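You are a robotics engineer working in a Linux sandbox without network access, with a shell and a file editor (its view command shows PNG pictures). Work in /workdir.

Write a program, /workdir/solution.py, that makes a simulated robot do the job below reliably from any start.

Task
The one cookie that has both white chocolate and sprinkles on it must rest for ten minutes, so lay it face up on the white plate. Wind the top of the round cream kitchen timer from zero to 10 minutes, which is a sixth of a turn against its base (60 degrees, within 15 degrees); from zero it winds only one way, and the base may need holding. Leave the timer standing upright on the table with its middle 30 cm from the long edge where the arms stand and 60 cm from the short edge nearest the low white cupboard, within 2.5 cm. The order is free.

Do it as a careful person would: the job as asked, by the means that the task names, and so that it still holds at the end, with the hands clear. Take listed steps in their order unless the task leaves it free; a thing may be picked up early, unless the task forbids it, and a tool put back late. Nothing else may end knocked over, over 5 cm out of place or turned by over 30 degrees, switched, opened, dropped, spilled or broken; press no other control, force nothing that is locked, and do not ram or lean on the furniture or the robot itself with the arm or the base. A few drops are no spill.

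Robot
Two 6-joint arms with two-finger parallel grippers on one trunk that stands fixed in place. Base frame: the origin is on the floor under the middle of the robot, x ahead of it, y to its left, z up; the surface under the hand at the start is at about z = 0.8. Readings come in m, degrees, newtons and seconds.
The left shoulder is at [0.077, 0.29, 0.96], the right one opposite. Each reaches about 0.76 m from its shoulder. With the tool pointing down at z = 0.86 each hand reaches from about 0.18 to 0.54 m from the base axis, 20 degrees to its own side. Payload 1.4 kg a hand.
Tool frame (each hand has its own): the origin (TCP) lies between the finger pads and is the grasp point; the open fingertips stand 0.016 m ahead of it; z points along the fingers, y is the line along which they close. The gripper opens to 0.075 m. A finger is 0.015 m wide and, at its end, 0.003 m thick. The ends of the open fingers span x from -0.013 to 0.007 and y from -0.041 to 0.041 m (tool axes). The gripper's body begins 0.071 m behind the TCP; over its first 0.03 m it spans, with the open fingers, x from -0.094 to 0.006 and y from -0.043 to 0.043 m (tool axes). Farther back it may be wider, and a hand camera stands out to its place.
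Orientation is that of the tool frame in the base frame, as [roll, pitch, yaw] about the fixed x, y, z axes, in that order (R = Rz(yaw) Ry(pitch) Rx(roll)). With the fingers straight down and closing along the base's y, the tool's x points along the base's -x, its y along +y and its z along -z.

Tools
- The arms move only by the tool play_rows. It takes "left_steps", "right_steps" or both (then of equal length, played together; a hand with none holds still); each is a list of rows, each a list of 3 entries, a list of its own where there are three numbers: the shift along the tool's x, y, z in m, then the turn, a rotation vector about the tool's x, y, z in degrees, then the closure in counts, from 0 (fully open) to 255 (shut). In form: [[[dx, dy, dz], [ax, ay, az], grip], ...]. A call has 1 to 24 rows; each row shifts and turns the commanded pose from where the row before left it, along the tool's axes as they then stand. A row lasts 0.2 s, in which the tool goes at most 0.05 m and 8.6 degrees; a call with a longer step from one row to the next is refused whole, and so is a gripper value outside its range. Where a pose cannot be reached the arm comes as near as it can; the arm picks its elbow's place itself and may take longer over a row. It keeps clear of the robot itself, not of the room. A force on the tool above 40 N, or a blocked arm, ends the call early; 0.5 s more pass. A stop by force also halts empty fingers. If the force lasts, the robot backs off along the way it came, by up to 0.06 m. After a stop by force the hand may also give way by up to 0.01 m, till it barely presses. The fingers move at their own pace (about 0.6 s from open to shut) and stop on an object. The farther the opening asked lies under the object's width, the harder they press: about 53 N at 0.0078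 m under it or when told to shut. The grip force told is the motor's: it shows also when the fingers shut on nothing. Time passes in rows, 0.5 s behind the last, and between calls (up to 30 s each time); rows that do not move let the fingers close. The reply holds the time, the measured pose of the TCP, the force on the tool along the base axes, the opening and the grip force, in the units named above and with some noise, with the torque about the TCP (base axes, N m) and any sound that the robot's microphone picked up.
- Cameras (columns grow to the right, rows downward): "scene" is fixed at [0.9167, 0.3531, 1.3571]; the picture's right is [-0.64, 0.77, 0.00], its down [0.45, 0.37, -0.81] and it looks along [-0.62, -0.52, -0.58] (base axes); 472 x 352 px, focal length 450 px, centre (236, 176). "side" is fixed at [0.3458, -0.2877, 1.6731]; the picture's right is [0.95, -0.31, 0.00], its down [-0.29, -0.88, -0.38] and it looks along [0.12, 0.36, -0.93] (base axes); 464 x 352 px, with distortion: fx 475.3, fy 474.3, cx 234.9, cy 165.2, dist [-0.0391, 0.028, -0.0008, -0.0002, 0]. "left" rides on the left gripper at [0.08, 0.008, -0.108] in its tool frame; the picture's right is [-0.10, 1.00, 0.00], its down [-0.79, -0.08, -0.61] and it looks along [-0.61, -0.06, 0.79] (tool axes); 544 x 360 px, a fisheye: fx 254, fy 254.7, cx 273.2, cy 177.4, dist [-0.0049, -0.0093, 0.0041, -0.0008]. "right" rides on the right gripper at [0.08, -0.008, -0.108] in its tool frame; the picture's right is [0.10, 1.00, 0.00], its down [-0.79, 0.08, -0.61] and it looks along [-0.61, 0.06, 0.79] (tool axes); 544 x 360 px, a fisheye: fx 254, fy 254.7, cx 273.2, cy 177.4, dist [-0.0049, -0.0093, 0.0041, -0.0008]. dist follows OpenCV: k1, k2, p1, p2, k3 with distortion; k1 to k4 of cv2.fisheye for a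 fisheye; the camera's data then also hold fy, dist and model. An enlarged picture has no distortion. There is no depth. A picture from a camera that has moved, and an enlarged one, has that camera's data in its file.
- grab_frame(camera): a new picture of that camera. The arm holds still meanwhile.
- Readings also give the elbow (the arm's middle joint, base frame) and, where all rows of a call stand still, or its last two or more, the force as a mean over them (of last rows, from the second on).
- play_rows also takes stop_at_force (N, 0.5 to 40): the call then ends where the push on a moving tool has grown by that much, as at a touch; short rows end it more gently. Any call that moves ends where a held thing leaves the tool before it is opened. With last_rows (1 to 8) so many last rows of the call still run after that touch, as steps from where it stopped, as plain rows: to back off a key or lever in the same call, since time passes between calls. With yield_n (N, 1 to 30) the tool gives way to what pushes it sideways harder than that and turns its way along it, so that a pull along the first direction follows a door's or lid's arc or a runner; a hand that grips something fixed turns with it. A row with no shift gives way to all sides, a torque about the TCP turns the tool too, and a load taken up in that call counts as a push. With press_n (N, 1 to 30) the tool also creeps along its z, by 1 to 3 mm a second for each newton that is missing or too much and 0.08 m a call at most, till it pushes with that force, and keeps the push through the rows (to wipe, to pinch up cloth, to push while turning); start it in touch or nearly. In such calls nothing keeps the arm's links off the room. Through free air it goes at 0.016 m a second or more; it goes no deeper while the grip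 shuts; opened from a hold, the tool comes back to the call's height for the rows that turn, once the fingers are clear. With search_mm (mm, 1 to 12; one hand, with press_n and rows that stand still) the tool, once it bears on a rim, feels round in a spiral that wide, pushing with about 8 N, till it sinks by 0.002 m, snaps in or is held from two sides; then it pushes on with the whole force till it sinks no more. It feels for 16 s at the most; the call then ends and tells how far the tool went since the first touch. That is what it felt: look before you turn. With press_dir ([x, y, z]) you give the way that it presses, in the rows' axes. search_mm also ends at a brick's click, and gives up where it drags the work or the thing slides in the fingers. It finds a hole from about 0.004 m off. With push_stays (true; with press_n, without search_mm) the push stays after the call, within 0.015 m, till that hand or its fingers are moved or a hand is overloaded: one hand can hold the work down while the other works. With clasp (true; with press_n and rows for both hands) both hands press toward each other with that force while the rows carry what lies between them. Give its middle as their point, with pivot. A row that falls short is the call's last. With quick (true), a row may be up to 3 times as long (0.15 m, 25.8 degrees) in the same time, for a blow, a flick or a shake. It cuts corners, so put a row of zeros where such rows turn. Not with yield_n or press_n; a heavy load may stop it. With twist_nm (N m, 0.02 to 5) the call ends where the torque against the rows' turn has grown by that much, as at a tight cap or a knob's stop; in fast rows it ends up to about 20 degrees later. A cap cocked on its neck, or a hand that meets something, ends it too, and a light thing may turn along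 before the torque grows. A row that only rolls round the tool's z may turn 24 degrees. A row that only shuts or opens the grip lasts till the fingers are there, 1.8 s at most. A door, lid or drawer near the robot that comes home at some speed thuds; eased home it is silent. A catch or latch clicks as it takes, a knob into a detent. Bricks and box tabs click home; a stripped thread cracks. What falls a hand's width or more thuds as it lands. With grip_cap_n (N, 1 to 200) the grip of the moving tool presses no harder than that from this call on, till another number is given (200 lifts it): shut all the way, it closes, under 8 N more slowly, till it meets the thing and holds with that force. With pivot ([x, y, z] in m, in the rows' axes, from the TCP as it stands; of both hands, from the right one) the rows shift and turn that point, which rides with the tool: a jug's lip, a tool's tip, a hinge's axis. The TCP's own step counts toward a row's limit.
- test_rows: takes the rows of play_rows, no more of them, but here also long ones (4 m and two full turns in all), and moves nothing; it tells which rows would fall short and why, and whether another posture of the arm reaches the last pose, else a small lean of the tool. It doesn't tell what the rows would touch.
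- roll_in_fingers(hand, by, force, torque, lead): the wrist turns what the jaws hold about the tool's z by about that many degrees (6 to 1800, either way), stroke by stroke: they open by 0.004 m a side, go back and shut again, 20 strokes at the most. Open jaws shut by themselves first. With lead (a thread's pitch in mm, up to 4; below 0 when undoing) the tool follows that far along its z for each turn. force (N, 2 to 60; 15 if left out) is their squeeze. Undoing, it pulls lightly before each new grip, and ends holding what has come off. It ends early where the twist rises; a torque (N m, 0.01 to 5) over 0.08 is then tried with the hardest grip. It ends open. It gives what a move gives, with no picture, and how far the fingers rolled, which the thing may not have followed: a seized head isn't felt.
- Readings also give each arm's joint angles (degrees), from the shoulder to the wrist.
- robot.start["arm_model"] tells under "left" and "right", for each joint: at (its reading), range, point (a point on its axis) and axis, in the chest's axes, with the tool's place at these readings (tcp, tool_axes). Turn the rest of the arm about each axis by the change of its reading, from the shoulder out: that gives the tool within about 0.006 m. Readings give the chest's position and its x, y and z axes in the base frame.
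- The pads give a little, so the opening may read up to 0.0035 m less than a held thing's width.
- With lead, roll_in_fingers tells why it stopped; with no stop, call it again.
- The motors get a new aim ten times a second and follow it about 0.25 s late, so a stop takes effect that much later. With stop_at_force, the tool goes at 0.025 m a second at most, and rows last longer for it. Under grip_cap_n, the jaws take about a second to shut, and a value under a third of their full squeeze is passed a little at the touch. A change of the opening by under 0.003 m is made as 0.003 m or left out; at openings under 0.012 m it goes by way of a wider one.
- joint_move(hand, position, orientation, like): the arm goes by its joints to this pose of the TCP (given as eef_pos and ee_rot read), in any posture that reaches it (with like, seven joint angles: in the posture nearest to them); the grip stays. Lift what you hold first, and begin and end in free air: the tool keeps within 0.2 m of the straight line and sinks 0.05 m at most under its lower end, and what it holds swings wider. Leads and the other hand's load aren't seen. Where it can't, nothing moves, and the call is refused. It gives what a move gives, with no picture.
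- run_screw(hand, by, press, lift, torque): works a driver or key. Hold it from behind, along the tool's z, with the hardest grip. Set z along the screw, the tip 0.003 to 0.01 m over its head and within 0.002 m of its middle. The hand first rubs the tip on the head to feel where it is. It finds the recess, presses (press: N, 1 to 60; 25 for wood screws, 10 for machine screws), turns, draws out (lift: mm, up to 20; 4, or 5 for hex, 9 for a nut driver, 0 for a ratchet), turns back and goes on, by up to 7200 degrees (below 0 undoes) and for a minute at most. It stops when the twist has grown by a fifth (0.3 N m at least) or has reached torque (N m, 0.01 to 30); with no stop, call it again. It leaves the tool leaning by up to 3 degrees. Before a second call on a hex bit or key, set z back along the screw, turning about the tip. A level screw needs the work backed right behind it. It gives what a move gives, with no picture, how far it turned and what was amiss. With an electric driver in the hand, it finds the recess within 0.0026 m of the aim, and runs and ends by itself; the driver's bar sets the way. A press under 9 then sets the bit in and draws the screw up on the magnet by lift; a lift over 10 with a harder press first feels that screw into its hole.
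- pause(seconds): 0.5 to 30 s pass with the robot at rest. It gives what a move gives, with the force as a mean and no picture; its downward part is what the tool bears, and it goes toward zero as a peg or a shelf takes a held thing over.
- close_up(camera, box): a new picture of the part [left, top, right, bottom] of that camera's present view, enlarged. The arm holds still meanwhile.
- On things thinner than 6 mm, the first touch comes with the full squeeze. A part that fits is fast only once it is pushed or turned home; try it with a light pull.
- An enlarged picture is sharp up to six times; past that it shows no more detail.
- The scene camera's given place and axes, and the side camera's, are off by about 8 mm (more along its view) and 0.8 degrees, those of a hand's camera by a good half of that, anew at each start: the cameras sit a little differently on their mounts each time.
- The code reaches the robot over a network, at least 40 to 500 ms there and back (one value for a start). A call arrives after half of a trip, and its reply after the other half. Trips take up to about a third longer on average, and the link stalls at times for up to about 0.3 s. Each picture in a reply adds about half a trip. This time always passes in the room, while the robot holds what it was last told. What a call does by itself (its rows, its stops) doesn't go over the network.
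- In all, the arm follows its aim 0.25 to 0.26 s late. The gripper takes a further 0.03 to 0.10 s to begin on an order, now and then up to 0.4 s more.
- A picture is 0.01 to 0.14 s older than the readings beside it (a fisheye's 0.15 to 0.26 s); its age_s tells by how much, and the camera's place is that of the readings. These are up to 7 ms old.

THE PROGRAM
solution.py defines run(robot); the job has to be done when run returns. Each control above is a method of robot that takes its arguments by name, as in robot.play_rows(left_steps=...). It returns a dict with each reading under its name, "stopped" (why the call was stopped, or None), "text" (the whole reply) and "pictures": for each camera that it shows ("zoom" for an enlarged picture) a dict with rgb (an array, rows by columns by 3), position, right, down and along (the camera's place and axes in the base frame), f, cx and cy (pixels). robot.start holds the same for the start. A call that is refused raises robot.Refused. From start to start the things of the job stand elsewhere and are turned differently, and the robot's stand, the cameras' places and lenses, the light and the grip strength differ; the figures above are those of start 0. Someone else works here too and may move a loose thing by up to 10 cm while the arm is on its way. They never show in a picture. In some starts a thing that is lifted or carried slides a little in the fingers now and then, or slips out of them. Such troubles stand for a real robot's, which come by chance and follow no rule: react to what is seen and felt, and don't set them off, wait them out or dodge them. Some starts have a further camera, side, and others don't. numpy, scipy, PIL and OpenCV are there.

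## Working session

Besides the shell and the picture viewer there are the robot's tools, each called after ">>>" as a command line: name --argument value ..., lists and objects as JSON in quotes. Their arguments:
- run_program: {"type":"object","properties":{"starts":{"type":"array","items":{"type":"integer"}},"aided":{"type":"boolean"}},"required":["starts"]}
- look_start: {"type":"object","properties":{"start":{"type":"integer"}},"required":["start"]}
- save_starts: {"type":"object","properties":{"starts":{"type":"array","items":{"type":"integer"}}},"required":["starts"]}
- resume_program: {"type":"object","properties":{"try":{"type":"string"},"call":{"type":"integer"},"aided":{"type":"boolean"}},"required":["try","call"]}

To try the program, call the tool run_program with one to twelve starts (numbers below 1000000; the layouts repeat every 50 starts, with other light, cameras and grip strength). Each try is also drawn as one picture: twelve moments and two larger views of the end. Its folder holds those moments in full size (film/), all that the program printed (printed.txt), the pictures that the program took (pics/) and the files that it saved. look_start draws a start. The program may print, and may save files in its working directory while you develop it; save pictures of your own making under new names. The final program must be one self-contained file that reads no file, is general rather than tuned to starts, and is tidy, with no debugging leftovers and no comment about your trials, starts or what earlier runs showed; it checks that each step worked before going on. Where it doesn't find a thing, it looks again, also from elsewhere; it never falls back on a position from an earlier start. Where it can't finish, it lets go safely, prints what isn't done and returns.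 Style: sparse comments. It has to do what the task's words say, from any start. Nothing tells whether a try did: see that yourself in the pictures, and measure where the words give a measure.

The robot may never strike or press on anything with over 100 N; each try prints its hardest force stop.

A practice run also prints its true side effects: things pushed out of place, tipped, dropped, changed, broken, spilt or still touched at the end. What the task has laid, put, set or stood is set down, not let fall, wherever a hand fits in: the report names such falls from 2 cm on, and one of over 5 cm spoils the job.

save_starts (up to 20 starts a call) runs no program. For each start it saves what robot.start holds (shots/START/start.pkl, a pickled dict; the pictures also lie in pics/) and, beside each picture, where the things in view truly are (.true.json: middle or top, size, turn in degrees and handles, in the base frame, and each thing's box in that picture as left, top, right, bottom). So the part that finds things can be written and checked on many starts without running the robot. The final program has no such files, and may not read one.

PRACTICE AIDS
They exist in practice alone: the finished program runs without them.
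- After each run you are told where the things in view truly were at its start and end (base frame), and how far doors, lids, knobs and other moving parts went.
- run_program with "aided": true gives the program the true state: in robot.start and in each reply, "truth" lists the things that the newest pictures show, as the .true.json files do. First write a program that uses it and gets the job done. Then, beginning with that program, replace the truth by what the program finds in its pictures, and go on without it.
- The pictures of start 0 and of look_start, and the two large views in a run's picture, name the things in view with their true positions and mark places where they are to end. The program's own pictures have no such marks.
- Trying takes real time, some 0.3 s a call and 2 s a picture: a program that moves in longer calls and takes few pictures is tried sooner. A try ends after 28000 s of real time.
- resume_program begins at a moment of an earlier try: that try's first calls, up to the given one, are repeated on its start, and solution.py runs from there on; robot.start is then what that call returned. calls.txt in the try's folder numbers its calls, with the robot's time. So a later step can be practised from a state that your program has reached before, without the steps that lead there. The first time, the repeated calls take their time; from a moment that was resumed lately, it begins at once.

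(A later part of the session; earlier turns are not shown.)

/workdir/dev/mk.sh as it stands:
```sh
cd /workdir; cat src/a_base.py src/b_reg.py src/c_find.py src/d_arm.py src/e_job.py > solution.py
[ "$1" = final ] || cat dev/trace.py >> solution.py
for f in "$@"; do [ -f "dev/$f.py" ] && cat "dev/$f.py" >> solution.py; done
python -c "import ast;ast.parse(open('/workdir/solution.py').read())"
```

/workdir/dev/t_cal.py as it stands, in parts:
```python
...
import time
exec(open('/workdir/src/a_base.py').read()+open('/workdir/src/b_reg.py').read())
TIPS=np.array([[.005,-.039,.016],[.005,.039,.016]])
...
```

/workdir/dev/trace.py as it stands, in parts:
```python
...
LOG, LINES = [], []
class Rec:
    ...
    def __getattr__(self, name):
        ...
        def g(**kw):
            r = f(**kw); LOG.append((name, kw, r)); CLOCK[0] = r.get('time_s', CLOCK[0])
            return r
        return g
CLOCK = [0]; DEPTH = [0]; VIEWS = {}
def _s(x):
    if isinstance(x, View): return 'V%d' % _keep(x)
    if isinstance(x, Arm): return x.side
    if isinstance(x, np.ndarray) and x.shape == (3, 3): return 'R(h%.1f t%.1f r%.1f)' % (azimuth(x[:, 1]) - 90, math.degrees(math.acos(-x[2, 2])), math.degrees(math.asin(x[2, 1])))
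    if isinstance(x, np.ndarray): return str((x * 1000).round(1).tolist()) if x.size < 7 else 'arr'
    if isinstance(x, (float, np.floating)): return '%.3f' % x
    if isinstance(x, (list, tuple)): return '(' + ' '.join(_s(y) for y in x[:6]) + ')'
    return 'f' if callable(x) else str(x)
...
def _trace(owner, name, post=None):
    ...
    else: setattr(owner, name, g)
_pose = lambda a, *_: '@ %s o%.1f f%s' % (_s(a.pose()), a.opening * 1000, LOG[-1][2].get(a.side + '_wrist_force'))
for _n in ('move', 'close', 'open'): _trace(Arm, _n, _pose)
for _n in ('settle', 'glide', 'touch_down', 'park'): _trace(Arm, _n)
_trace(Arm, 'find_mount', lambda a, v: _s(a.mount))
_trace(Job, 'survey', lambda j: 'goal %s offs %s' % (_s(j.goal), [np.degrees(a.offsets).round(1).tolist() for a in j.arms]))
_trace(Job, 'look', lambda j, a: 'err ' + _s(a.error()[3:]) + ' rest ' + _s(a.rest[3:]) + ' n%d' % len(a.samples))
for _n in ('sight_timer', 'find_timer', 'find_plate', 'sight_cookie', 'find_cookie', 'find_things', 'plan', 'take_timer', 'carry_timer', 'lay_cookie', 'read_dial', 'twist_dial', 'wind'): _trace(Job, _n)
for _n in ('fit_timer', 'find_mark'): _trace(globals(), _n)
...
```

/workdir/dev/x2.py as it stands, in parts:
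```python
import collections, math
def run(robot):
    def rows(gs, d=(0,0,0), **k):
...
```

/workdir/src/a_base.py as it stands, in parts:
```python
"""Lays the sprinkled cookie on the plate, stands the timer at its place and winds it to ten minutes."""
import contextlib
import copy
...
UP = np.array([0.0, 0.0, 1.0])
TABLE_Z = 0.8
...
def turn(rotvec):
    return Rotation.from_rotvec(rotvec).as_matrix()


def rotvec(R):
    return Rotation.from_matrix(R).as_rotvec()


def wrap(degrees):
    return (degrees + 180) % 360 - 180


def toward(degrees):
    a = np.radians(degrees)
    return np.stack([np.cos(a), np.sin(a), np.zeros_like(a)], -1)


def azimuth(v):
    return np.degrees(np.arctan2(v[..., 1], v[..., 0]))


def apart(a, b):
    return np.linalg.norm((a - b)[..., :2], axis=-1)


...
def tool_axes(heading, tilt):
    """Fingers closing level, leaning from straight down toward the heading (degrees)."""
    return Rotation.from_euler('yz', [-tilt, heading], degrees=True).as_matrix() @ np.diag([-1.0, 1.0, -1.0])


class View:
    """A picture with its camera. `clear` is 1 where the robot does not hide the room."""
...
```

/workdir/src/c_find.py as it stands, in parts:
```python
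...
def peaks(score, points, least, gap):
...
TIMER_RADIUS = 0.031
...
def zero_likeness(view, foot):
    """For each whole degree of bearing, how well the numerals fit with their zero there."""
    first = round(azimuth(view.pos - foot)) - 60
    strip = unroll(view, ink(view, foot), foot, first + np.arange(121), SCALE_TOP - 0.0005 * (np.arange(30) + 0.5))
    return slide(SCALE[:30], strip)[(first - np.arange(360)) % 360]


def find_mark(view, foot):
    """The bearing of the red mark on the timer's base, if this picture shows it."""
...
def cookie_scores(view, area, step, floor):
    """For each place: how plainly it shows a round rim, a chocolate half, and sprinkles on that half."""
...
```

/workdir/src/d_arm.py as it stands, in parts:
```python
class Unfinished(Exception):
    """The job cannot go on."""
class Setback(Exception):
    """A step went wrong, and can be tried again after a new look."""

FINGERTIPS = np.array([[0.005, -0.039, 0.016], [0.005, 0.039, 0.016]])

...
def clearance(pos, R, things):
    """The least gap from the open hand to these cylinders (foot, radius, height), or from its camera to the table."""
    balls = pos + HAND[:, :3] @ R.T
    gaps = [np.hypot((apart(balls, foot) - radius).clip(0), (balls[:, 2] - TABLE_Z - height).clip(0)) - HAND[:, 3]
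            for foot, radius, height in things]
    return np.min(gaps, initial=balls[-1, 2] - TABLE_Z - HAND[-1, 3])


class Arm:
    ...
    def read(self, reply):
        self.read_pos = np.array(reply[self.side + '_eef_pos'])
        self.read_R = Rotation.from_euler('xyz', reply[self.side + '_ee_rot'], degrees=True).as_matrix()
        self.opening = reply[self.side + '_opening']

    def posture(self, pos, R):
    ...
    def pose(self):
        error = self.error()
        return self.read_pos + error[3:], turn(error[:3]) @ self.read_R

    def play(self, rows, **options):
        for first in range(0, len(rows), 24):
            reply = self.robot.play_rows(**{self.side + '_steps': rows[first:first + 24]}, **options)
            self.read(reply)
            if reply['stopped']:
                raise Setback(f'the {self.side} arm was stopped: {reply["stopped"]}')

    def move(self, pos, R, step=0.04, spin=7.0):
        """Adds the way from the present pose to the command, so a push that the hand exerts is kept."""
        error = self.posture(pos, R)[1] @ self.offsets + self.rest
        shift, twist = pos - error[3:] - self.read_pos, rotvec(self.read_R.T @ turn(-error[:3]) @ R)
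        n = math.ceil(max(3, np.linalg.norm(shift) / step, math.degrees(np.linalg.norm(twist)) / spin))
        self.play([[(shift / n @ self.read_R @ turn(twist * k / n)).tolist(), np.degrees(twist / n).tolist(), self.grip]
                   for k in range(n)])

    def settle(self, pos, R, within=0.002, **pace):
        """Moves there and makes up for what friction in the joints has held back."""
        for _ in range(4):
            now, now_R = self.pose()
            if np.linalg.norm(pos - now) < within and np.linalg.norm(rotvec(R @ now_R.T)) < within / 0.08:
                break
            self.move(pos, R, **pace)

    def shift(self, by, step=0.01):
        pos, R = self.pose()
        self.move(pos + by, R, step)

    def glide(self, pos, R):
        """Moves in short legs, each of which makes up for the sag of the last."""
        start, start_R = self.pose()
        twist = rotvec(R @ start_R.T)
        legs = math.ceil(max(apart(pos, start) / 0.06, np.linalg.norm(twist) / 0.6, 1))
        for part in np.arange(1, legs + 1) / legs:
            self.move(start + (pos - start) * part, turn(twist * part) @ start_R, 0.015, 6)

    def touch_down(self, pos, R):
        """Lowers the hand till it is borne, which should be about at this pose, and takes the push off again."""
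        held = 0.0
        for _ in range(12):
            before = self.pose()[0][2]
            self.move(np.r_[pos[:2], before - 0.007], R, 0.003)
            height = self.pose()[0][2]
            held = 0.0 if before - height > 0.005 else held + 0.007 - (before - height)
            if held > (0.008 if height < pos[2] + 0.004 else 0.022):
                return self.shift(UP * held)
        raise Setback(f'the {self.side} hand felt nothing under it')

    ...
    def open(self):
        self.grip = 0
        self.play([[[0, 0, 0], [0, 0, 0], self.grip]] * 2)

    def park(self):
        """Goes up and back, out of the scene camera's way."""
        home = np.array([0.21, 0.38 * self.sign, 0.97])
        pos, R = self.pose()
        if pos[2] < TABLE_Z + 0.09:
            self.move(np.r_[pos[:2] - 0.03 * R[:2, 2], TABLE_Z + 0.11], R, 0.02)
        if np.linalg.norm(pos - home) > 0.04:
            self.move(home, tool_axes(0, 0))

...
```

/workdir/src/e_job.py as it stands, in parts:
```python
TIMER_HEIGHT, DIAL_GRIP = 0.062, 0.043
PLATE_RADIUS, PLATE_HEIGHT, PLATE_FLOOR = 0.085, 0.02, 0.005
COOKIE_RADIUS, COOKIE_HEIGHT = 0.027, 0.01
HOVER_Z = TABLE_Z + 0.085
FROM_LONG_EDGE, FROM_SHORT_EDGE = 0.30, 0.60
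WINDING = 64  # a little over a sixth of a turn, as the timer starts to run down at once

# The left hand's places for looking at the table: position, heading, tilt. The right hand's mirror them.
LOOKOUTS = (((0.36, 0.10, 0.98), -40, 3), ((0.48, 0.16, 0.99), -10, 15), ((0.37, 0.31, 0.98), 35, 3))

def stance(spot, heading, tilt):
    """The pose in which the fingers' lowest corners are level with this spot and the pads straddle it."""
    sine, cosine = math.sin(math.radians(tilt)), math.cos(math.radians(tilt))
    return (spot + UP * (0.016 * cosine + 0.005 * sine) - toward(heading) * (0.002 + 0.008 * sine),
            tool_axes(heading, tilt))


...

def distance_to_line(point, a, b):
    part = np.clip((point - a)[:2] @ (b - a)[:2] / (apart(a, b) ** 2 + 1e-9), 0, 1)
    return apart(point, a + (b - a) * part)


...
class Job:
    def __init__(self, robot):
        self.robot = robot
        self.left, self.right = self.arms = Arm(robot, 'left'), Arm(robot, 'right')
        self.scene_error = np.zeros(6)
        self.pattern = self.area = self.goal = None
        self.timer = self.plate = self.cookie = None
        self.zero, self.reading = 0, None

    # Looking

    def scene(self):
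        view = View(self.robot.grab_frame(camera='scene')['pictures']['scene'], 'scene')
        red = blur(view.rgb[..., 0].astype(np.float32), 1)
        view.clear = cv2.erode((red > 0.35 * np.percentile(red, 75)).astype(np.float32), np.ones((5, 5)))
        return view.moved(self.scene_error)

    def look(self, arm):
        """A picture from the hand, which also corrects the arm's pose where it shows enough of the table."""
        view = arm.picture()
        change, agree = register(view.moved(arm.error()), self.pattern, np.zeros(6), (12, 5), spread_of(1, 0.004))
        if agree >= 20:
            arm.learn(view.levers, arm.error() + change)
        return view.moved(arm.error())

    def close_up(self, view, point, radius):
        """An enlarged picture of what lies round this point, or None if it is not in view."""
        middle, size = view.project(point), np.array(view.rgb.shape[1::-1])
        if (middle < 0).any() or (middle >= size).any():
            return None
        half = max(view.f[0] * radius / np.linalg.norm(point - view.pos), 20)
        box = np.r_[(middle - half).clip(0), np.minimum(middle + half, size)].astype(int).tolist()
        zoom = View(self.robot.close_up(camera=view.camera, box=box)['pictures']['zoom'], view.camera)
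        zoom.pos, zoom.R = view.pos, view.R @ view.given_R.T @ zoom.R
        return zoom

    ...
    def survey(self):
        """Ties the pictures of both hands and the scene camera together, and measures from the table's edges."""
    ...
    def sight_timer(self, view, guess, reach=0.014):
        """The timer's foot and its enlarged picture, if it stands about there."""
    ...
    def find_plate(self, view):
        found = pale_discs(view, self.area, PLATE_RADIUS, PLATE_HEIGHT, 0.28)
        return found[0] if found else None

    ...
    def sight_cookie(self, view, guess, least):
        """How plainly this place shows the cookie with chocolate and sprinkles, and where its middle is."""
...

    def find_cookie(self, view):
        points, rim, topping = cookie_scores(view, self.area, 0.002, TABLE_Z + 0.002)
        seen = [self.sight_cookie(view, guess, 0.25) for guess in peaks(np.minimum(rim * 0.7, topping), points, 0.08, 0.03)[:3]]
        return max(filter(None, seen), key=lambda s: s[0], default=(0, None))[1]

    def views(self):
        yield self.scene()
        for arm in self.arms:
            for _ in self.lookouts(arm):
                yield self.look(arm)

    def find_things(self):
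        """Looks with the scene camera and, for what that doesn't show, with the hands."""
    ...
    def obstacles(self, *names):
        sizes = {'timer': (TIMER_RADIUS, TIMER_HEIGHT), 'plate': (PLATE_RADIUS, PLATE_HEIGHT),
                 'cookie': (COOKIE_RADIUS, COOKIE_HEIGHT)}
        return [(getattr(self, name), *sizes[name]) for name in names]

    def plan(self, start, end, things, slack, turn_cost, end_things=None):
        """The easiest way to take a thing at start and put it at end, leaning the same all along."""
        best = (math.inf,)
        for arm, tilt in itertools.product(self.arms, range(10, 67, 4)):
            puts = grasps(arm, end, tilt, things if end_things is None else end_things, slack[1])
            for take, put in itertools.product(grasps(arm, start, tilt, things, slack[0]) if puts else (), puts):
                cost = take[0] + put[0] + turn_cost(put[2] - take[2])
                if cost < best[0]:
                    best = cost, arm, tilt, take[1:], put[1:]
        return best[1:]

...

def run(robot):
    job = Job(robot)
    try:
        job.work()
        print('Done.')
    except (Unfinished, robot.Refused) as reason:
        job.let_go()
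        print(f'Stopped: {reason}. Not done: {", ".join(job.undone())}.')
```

```bash
cd /workdir
python - <<'E'
import re
p='/workdir/src/d_arm.py'; s=open(p).read()
s=s.replace("""        self.opening = reply[self.side + '_opening']
""","""        self.opening, self.squeeze = reply[self.side + '_opening'], reply[self.side + '_finger_force']
""")
a=s.index("    def touch_down("); b=s.index("    def park(")
s=s[:a]+'''    def touch_down(self, pos, R, beyond):
        """Lowers the hand till it is borne, or is that far under this pose, and eases the push again."""
        held, sliding = 0.0, False
        for _ in range(20):
            before, before_R = self.pose()
            if before[2] < pos[2] - beyond:
                return
            if held and sliding:
                self.move(before - UP * STEP_DOWN, before_R)
            else:
                self.move(np.r_[pos[:2], before[2] - STEP_DOWN], R)
            sunk = before[2] - self.pose()[0][2]
            held = held + STEP_DOWN - sunk if sunk < 0.4 * STEP_DOWN else 0.0
            sliding |= sunk > 0.7 * STEP_DOWN
            if held > (0.006 if sliding else 0.02):  # until the hand slides, joint friction alone can hold it
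                return self.shift(UP * held)

    def fingers(self, opening, cap=200):
        self.grip = int(np.clip(255 * (1 - opening / OPEN), 0, 255))
        self.play([[[0, 0, 0], [0, 0, 0], self.grip]] * (1 if opening else 4), grip_cap_n=cap)

    def pinch(self, widest, narrowest):
        """Closes a millimetre at a time till the fingers just hold, as shutting under a cap overshoots."""
        self.fingers(widest)
        for _ in range(round((widest - narrowest) / 0.001)):
            self.fingers(self.opening + 0.004)  # smaller changes are not made as asked
            self.fingers(self.opening - 0.005)
            if self.squeeze > 3:
                break

    def holding(self):
        return self.squeeze > 1.5 and self.opening > 0.04

'''+s[b:]
s=s.replace("FINGERTIPS = np","OPEN, STEP_DOWN = 0.075, 0.005\nFINGERTIPS = np")
open(p,'w').write(s)

p='/workdir/src/e_job.py'; s=open(p).read()
s=s.replace("""WINDING = 64  # a little over a sixth of a turn, as the timer starts to run down at once
""","""WINDING = 64  # a little over a sixth of a turn, as the timer starts to run down at once
RUN_DOWN = 360 / 3600
""")
s=s.replace("""        self.zero, self.reading = 0, None
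""","""        self.zero = self.wound = self.now = 0
        self.read_at = None
""")
s=s.replace("""        view = View(self.robot.grab_frame(camera='scene')['pictures']['scene'], 'scene')
""","""        view = View(self.robot.grab_frame(camera='scene')['pictures']['scene'], 'scene')
""")
s=s.replace("""        zoom = View(self.robot.close_up(camera=view.camera, box=box)['pictures']['zoom'], view.camera)
""","""        reply = self.robot.close_up(camera=view.camera, box=box)
        zoom, self.now = View(reply['pictures']['zoom'], view.camera), reply['time_s']
""")
a=s.index("    def find_cookie("); b=s.index("    def views(")
s=s[:a]+'''    def find_cookie(self, view):
        seen = self.cookie is not None and self.sight_cookie(view, self.cookie, 0.2)
        if seen:
            return seen[1]
        points, rim, topping = cookie_scores(view, self.area, 0.002, TABLE_Z + 0.002)
        guesses = peaks(np.minimum(rim * 0.7, topping), points, 0.08, 0.03)[:3]
        seen = [self.sight_cookie(view, guess, 0.29) for guess in guesses]
        return max(filter(None, seen), key=lambda s: s[0], default=(0, None))[1]

'''+s[b:]
a=s.index("    def plan("); b=s.index("def run(")
s=s[:a]+'''    def ways(self, arms, spot, slack, *beside):
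        things = self.obstacles(*beside)
        return [way for arm in arms for way in grasps(arm, spot, slack, things)]

    def take_timer(self, way):
        """Closes in on the dial by sight and grips it. Gives the timer's foot as the hand sees it."""
        arm, foot, short = way.arm, self.timer, apart(way.spot, self.timer)
        arm.glide(*way.hover())
        for back in (0.035, short, short):
            seen = self.sight_timer(self.look(arm), foot)
            if not seen or apart(seen[0], foot) > 0.025:
                raise Setback('the timer is no longer where it was')
            foot = seen[0]
            arm.settle(*way.stance(foot + UP * DIAL_GRIP - toward(way.heading) * back),
                       within=0.0025 if back == short else 0.004, step=0.012)
        arm.fingers(0, cap=45)
        if abs(arm.opening - 0.06) > 0.006:
            raise Setback('the fingers did not close on the dial')
        return foot

    def release(self, arm, opening=OPEN):
        arm.fingers(opening)
        pos, R = arm.pose()
        arm.move(np.r_[pos[:2] - 0.03 * R[:2, 2], HOVER_Z + 0.02], R, 0.015)
        arm.grip = 0

    def carry_timer(self, mark):
        """Stands the timer at its place, turning its mark toward the left arm as far as that comes easily."""
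        facing = azimuth(self.left.foot - self.goal)
        pair = easiest(self.ways(self.arms, self.timer + UP * DIAL_GRIP, 0.016, 'plate', 'cookie'),
                       self.ways(self.arms, self.goal + UP * DIAL_GRIP, 0, 'plate', 'cookie'), 0,
                       lambda by: ((abs(wrap(mark + by - facing)) - 40).clip(0) / 40) ** 2 + (by / 150) ** 2)
        if not pair:
            raise Unfinished('the timer is out of reach')
        take, put = pair
        arm, short = take.arm, apart(take.spot, self.timer)
        over_plate = distance_to_line(self.plate, self.timer, self.goal) < PLATE_RADIUS + TIMER_RADIUS
        lift = UP * (0.034 if over_plate else 0.018)
        self.take_timer(take)
        self.read_at = None
        pos, R = arm.pose()
        arm.settle(pos + lift, R, within=0.005, step=0.007)
        pos, R = put.stance(put.spot - toward(put.heading) * short)
        arm.glide(pos + lift, R)
        self.timer = self.goal
        seen = self.sight_timer(self.look(arm), self.goal + lift)
        if seen:
            pos = arm.pose()[0] + self.goal - seen[0]
        arm.touch_down(pos, R, 0.002)
        self.release(arm)

    def take_cookie(self, way):
        """Closes in by sight, rests the fingertips on either side of the cookie and pinches it."""
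        arm, cookie = way.arm, self.cookie

        def sighted(within):
            seen = self.sight_cookie(self.look(arm), cookie, 0.12)
            if not seen or apart(seen[1], cookie) > within:
                raise Setback('the cookie is no longer where it was')
            return seen[1]

        arm.glide(*way.hover())
        cookie = sighted(0.015)
        arm.settle(*way.stance(cookie + UP * 0.022), within=0.004, step=0.012)
        cookie = sighted(0.01)
        arm.touch_down(*way.stance(cookie), 0.008)
        if arm.pose()[0][2] > way.stance(cookie)[0][2] + 0.005:
            raise Setback('something is under the fingers')
        sighted(0.008)
        arm.pinch(0.061, 0.047)
        if not arm.holding():
            raise Setback('the fingers did not close on the cookie')

    def lay_cookie(self):
        def easiest_with(takes):
            arms = [arm for arm in self.arms if any(take.arm is arm for take in takes)]
            pair = easiest(takes, self.ways(arms, self.plate + UP * PLATE_FLOOR, 0.02, 'timer'), 24,
                           lambda by: (by / 100) ** 2)
            if not pair:
                raise Unfinished('no hand can bring the cookie to the plate')
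            return pair

        beside = ['timer'] if self.cookie[2] > TABLE_Z else ['timer', 'plate']
        take, put = easiest_with(self.ways(self.arms, self.cookie, 0, *beside))
        arm = take.arm
        self.take_cookie(take)
        high = TABLE_Z + PLATE_HEIGHT + 0.013
        arm.settle(*take.stance(np.r_[arm.pose()[0][:2] + (take.spot - take.stance(take.spot)[0])[:2], high]),
                   within=0.005, step=0.007)
        for _ in range(3):
            dip = COOKIE_RADIUS * math.sin(math.radians(abs(put.tilt - take.tilt)))
            arm.glide(*put.stance(np.r_[put.spot[:2], high + dip]))
            plate = self.find_plate(self.scene())
            if plate is None or apart(plate, self.plate) < 0.012:
                break
            self.plate = plate
            put = easiest_with([take])[1]
        self.cookie = put.spot
        arm.touch_down(*put.stance(put.spot), 0.003)
        self.release(arm, arm.opening + 0.01)

    def read_dial(self):
        """Reads how far the dial is wound, from a side that shows the mark on the base. False if no side does."""
        arm = self.left
        ways = [Way(0, arm, self.timer, heading, tilt) for heading in range(-120, 121, 10) for tilt in (30, 40, 50)]
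        ways = [way for way in ways if arm.room(*way.hover()) > 10]
        mark = self.zero + self.wound
        while ways:
            way = min(ways, key=lambda w: max(abs(wrap(w.heading + 180 - mark)), 20) + w.tilt / 10
                      + abs(wrap(w.heading - azimuth(self.timer - arm.foot))) / 10)
            ways = [other for other in ways if abs(other.heading - way.heading) > 45]
            arm.glide(*way.hover())
            seen = self.sight_timer(self.look(arm), self.timer)
            if not seen or apart(seen[0], self.goal) > 0.018:
                raise Setback('the timer is not at its place')
            foot, zoom = seen
            mark_seen = find_mark(zoom, foot)
            if mark_seen is not None:
                readings = np.arange(-8, 112)
                zeros = (round(mark_seen) - readings) % 360
                best = zero_likeness(zoom, foot)[zeros].argmax()
                self.zero, self.wound, self.read_at = zeros[best], readings[best], self.now
                return True
        return False

    def twist_dial(self, by):
        """Turns the dial clockwise. The hand presses down meanwhile, so that the table holds the base."""
        arm, things = self.left, self.obstacles('plate', 'cookie')
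        ways = self.ways([arm], self.timer + UP * DIAL_GRIP, 0, 'plate', 'cookie')
        ways = [way._replace(cost=way.cost + awkwardness(way._replace(heading=way.heading - by), things)) for way in ways]
        way = min(ways, key=lambda w: w.cost, default=None)
        if not way or way.cost == math.inf:
            raise Unfinished('there is no room to wind the timer')
        foot = self.take_timer(way)
        self.zero, self.wound, self.read_at = self.zero - by, self.wound + by, None
        start = arm.pose()
        arm.shift(-UP * 0.028)
        for _ in range(4):
            pos, R = arm.pose()
            rest = by + math.degrees(rotvec(R @ start[1].T)[2])
            if abs(rest) < 1.5:
                break
            Q = turn(-UP * math.radians(rest))
            arm.move(foot + Q @ (pos - foot), Q @ R, spin=4)
        arm.shift(UP * (0.028 - start[0][2] + arm.pose()[0][2]))
        self.release(arm)

    def wind(self):
        for _ in range(4):
            if not self.read_dial():
                return self.carry_timer(azimuth(self.goal - self.left.foot))
            if abs(self.wound - WINDING) <= 6:
                return
            self.twist_dial(WINDING - self.wound)

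    def let_go(self):
        """Sets down what a hand still holds, opens it and takes it away."""
        for arm in self.arms:
            if arm.holding():
                pos, R = arm.pose()
                with contextlib.suppress(Setback):
                    arm.touch_down(np.r_[pos[:2], TABLE_Z], R, 0)
            if arm.grip:
                self.release(arm)
            arm.park()

    def undone(self):
        """What is left to do, by the last look."""
        wound = self.read_at is not None and abs(self.wound - RUN_DOWN * (self.now - self.read_at) - 62) <= 9
        placed = self.timer is not None and apart(self.timer, self.goal) < (0.015 if self.wound > 30 else 0.01)
        laid = self.cookie is not None and self.plate is not None and apart(self.cookie, self.plate) < 0.04
        return [step for step, done in (('stand the timer at its place', placed), ('lay the cookie on the plate', laid),
                                        ('wind the timer', wound)) if not done]

    def work(self):
        for _ in range(14):
            try:
                self.let_go()
                if self.goal is None:
                    self.survey()
                self.find_things()
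                steps = self.undone()
                if not steps:
                    return
                if steps[0].startswith('stand') and apart(self.cookie, self.goal) > 0.08:
                    self.carry_timer(self.zero + self.wound)
                elif any(step.startswith('lay') for step in steps):
                    self.lay_cookie()
                else:
                    self.wind()
            except Setback as setback:
                print(f'Looking again: {setback}.')
        raise Unfinished('too many setbacks')


'''+s[b:]
a=s.index("def stance("); b=s.index("def distance_to_line(")
s=s[:a]+'''class Way(collections.namedtuple('Way', 'cost arm spot heading tilt')):
    """How a hand comes down on a spot."""

    def stance(self, spot):
        """The pose in which the fingers' lowest corners are level with this spot and the pads straddle it."""
        sine, cosine = math.sin(math.radians(self.tilt)), math.cos(math.radians(self.tilt))
        return (spot + UP * (0.016 * cosine + 0.005 * sine) - toward(self.heading) * (0.002 + 0.008 * sine),
                tool_axes(self.heading, self.tilt))

    def hover(self):
        return self.stance(np.r_[self.spot[:2], HOVER_Z] - toward(self.heading) * (0.015 + 0.0008 * self.tilt))


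def awkwardness(way, things):
    """The cost of a way; infinite if the arm can't come that way, or would touch something."""
    (low, R), (high, _) = way.stance(way.spot), way.hover()
    room = min(way.arm.room(low, R), way.arm.room(high, R))
    if room < 2:
        return math.inf
    gap = min(clearance(low + (high - low) * part, R, things) for part in (0, 0.3, 0.6))
    if gap < 0.002:
        return math.inf
    return ((max(20 - room, 0) / 8) ** 2 + (max(0.025 - gap, 0) / 0.007) ** 2 + ((way.tilt - 20) / 40) ** 2
            + (wrap(way.heading - azimuth(way.spot - way.arm.foot)) / 70) ** 2)


def grasps(arm, spot, slack, things):
    """The usable ways onto a spot, or up to `slack` short of it."""
    headings = azimuth(spot - arm.foot) + np.arange(-90, 91, 10)
    for heading, tilt, short in itertools.product(headings, range(10, 67, 4), {0, slack / 2, slack}):
        way = Way(0, arm, spot - toward(heading) * short, heading, tilt)
        cost = awkwardness(way, things) + (short / 0.008) ** 2
        if cost < math.inf:
            yield way._replace(cost=cost)


def easiest(takes, puts, tipping, turn_cost):
    """The best pair of a way to take a thing and a way to put it, which tips it by so many degrees at most."""
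    if not takes or not puts:
        return None
    a, b = (np.array([(way.cost, way.arm.sign, way.heading, way.tilt) for way in ways]).T for ways in (takes, puts))
    hands, turns, tips = b[1:, None] - a[1:, :, None]
    cost = a[0][:, None] + b[0] + turn_cost(turns) + abs(tips) / 3
    cost[(hands != 0) | (abs(tips) > tipping)] = math.inf
    i, j = np.unravel_index(cost.argmin(), cost.shape)
    return (takes[i], puts[j]) if cost[i, j] < math.inf else None


'''+s[b:]
open(p,'w').write(s)
p='/workdir/src/a_base.py'; s=open(p).read()
s=s.replace("import contextlib","import collections\nimport contextlib")
open(p,'w').write(s)
p='/workdir/dev/trace.py'; s=open(p).read()
s=s.replace("('move', 'close', 'open')","('move', 'fingers')").replace("('settle', 'glide', 'touch_down', 'park')","('settle', 'glide', 'touch_down', 'park', 'pinch')").replace("'plan', ","'take_cookie', ")
s=s.replace("o%.1f f%s' % (_s(a.pose()), a.opening * 1000,","o%.1f/%.1f f%s' % (_s(a.pose()), a.opening * 1000, a.squeeze,")
s=s.replace("    if isinstance(x, Arm): return x.side\n","    if isinstance(x, Arm): return x.side\n    if isinstance(x, Way): return 'W(%s c%.1f %s h%.0f t%.0f)' % (x.arm.side, x.cost, _s(x.spot), x.heading, x.tilt)\n")
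s=s.replace("'read_dial', ","").replace("_trace(Job, 'look'","_trace(Job, 'read_dial', lambda j: 'zero %s wound %s' % (j.zero, j.wound))\n_trace(Job, 'look'")
s=s.replace("CLOCK[0] = r.get('time_s', CLOCK[0])","CLOCK[0] = r.get('time_s', CLOCK[0])\n            if r.get('heard'): LINES.append('HEARD %s' % r['heard']); print('heard', r['heard'], len(LOG) - 1)")
open(p,'w').write(s)
E
sh dev/mk.sh
```

```text
(no output)
```

>>> run_program --starts '[0]'

```text
start 0: the program crashed; ended at 35 s after 19 calls; force stops 0; side effects: none; picture: runs/029_start0/film.png
truly, at the start (base frame, m): sprinkled dipped cookie middle [0.39, -0.184, 0.804], turned -176.0 degrees; side plate middle [0.529, -0.103, 0.81], turned -87.0 degrees; dial middle [0.641, 0.067, 0.848], turned to 0.0 degrees (shut 0.0, open 355.0); kitchen timer middle [0.641, 0.067, 0.817], turned 165.0 degrees; pine work table top [0.77, 0.3, 0.8], turned -90.0 degrees; bent silver twist tie middle [0.427, -0.337, 0.801]; gold twist tie middle [0.58, -0.286, 0.801]; pink twist tie middle [0.58, -0.307, 0.801]; small steel spoon middle [0.656, 0.174, 0.805], turned -102.0 degrees; small glass bowl of sprinkles middle [0.613, 0.327, 0.815], turned -90.0 degrees; cream gift card middle [0.58, -0.375, 0.8], turned -4.0 degrees; near right dipped cookie middle [0.665, 0.26, 0.804], turned -90.0 degrees; sheet of baking paper middle [0.67, 0.294, 0.8], its own corners [[0.527, 0.373, 0.8], [0.528, 0.214, 0.8], [0.813, 0.215, 0.8], [0.812, 0.374, 0.8]], 100% lying open
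truly, at the end (base frame, m): sprinkled dipped cookie middle [0.39, -0.184, 0.804], turned -176.0 degrees; side plate middle [0.529, -0.103, 0.81], turned -87.0 degrees; dial middle [0.641, 0.067, 0.848], turned to 0.0 degrees (shut 0.0, open 355.0); kitchen timer middle [0.641, 0.067, 0.817], turned 165.0 degrees; pine work table top [0.77, 0.3, 0.8], turned -90.0 degrees; bent silver twist tie middle [0.427, -0.337, 0.801]; cream gift card middle [0.58, -0.375, 0.8], turned -4.0 degrees; pink twist tie middle [0.58, -0.307, 0.801]; gold twist tie middle [0.58, -0.286, 0.801]; pen middle [0.6, -0.45, 0.805], turned -2.0 degrees; stirring spoon middle [0.525, 0.63, 0.807], turned -82.0 degrees; small glass bowl of sprinkles middle [0.613, 0.327, 0.815], turned -90.0 degrees
truly, parts that move: dial turns from 0 (shut) to 355 (open) degrees: 0 at the start, 0 to 0 on the way, 0 at the end
Traceback (most recent call last):
  File "solution.py", line 1106, in run
    try: _run(Rec(robot))
         ~~~~^^^^^^^^^^^^
  File "solution.py", line 1052, in run
    job.work()
    ~~~~~~~~^^
  File "solution.py", line 1034, in work
    self.find_things()
    ~~~~~~~~~~~~~~~~^^
  File "solution.py", line 1089, in g
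    r = f(*a, **k); LINES[at] += ('' if r is None else ' -> ' + _s(r)) + (' ' + post(*a) if post else ''); return r
  File "solution.py", line 836, in find_things
    place = find(view)
  File "solution.py", line 1089, in g
    r = f(*a, **k); LINES[at] += ('' if r is None else ' -> ' + _s(r)) + (' ' + post(*a) if post else ''); return r
  File "solution.py", line 787, in find_timer
    seen = self.sight_timer(view, guess)
  File "solution.py", line 1089, in g
    r = f(*a, **k); LINES[at] += ('' if r is None else ' -> ' + _s(r)) + (' ' + post(*a) if post else ''); return r
  File "solution.py", line 775, in sight_timer
    zoom = self.close_up(view, guess + UP * 0.035, 0.042 + reach)
  File "solution.py", line 726, in close_up
    zoom, self.now = View(reply['pictures']['zoom'], view.camera), reply['time_s']
                                                                   ~~~~~^^^^^^^^^^
KeyError: 'time_s'
```

```bash
cd /workdir; python - <<'E'
p='/workdir/src/e_job.py'; s=open(p).read()
s=s.replace("""        reply = self.robot.close_up(camera=view.camera, box=box)
        zoom, self.now = View(reply['pictures']['zoom'], view.camera), reply['time_s']
""","""        zoom = View(self.robot.close_up(camera=view.camera, box=box)['pictures']['zoom'], view.camera)
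""")
s=s.replace("self.zero = self.wound = self.now = 0","self.zero = self.wound = 0")
s=s.replace("readings[best], self.now","readings[best], self.clock()")
s=s.replace("(self.now - self.read_at)","(self.clock() - self.read_at)")
s=s.replace("""    # Looking

""","""    def clock(self):
        return self.robot.pause(seconds=0.5)['time_s']

    # Looking

""")
open(p,'w').write(s)
E
sh dev/mk.sh
```

```text
(no output)
```

>>> run_program --starts '[0]'

```text
start 0: the program ran to its end; ended at 211 s after 155 calls; force stops 0; side effects: none; picture: runs/030_start0/film.png
truly, at the start (base frame, m): sprinkled dipped cookie middle [0.39, -0.184, 0.804], turned -176.0 degrees; side plate middle [0.529, -0.103, 0.81], turned -87.0 degrees; dial middle [0.641, 0.067, 0.848], turned to 0.0 degrees (shut 0.0, open 355.0); kitchen timer middle [0.641, 0.067, 0.817], turned 165.0 degrees; pine work table top [0.77, 0.3, 0.8], turned -90.0 degrees; bent silver twist tie middle [0.427, -0.337, 0.801]; gold twist tie middle [0.58, -0.286, 0.801]; pink twist tie middle [0.58, -0.307, 0.801]; small steel spoon middle [0.656, 0.174, 0.805], turned -102.0 degrees; small glass bowl of sprinkles middle [0.613, 0.327, 0.815], turned -90.0 degrees; cream gift card middle [0.58, -0.375, 0.8], turned -4.0 degrees; near right dipped cookie middle [0.665, 0.26, 0.804], turned -90.0 degrees; sheet of baking paper middle [0.67, 0.294, 0.8], its own corners [[0.527, 0.373, 0.8], [0.528, 0.214, 0.8], [0.813, 0.215, 0.8], [0.812, 0.374, 0.8]], 100% lying open
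truly, at the end (base frame, m): sprinkled dipped cookie middle [0.532, -0.1, 0.81], turned -172.0 degrees; side plate middle [0.529, -0.103, 0.81], turned -87.0 degrees; dial middle [0.535, 0.116, 0.848], turned to 57.4 degrees (shut 0.0, open 355.0); kitchen timer middle [0.535, 0.116, 0.817], turned -164.0 degrees; pine work table top [0.77, 0.3, 0.8], turned -90.0 degrees; bent silver twist tie middle [0.427, -0.337, 0.801]; cream gift card middle [0.58, -0.375, 0.8], turned -4.0 degrees; pink twist tie middle [0.58, -0.307, 0.801]; gold twist tie middle [0.58, -0.286, 0.801]; pen middle [0.6, -0.45, 0.805], turned -2.0 degrees; stirring spoon middle [0.525, 0.63, 0.807], turned -82.0 degrees; small glass bowl of sprinkles middle [0.613, 0.327, 0.815], turned -90.0 degrees
truly, parts that move: dial turns from 0 (shut) to 355 (open) degrees: 0 at the start, 0 to 59 on the way, 57.4 at the end
Done.
```

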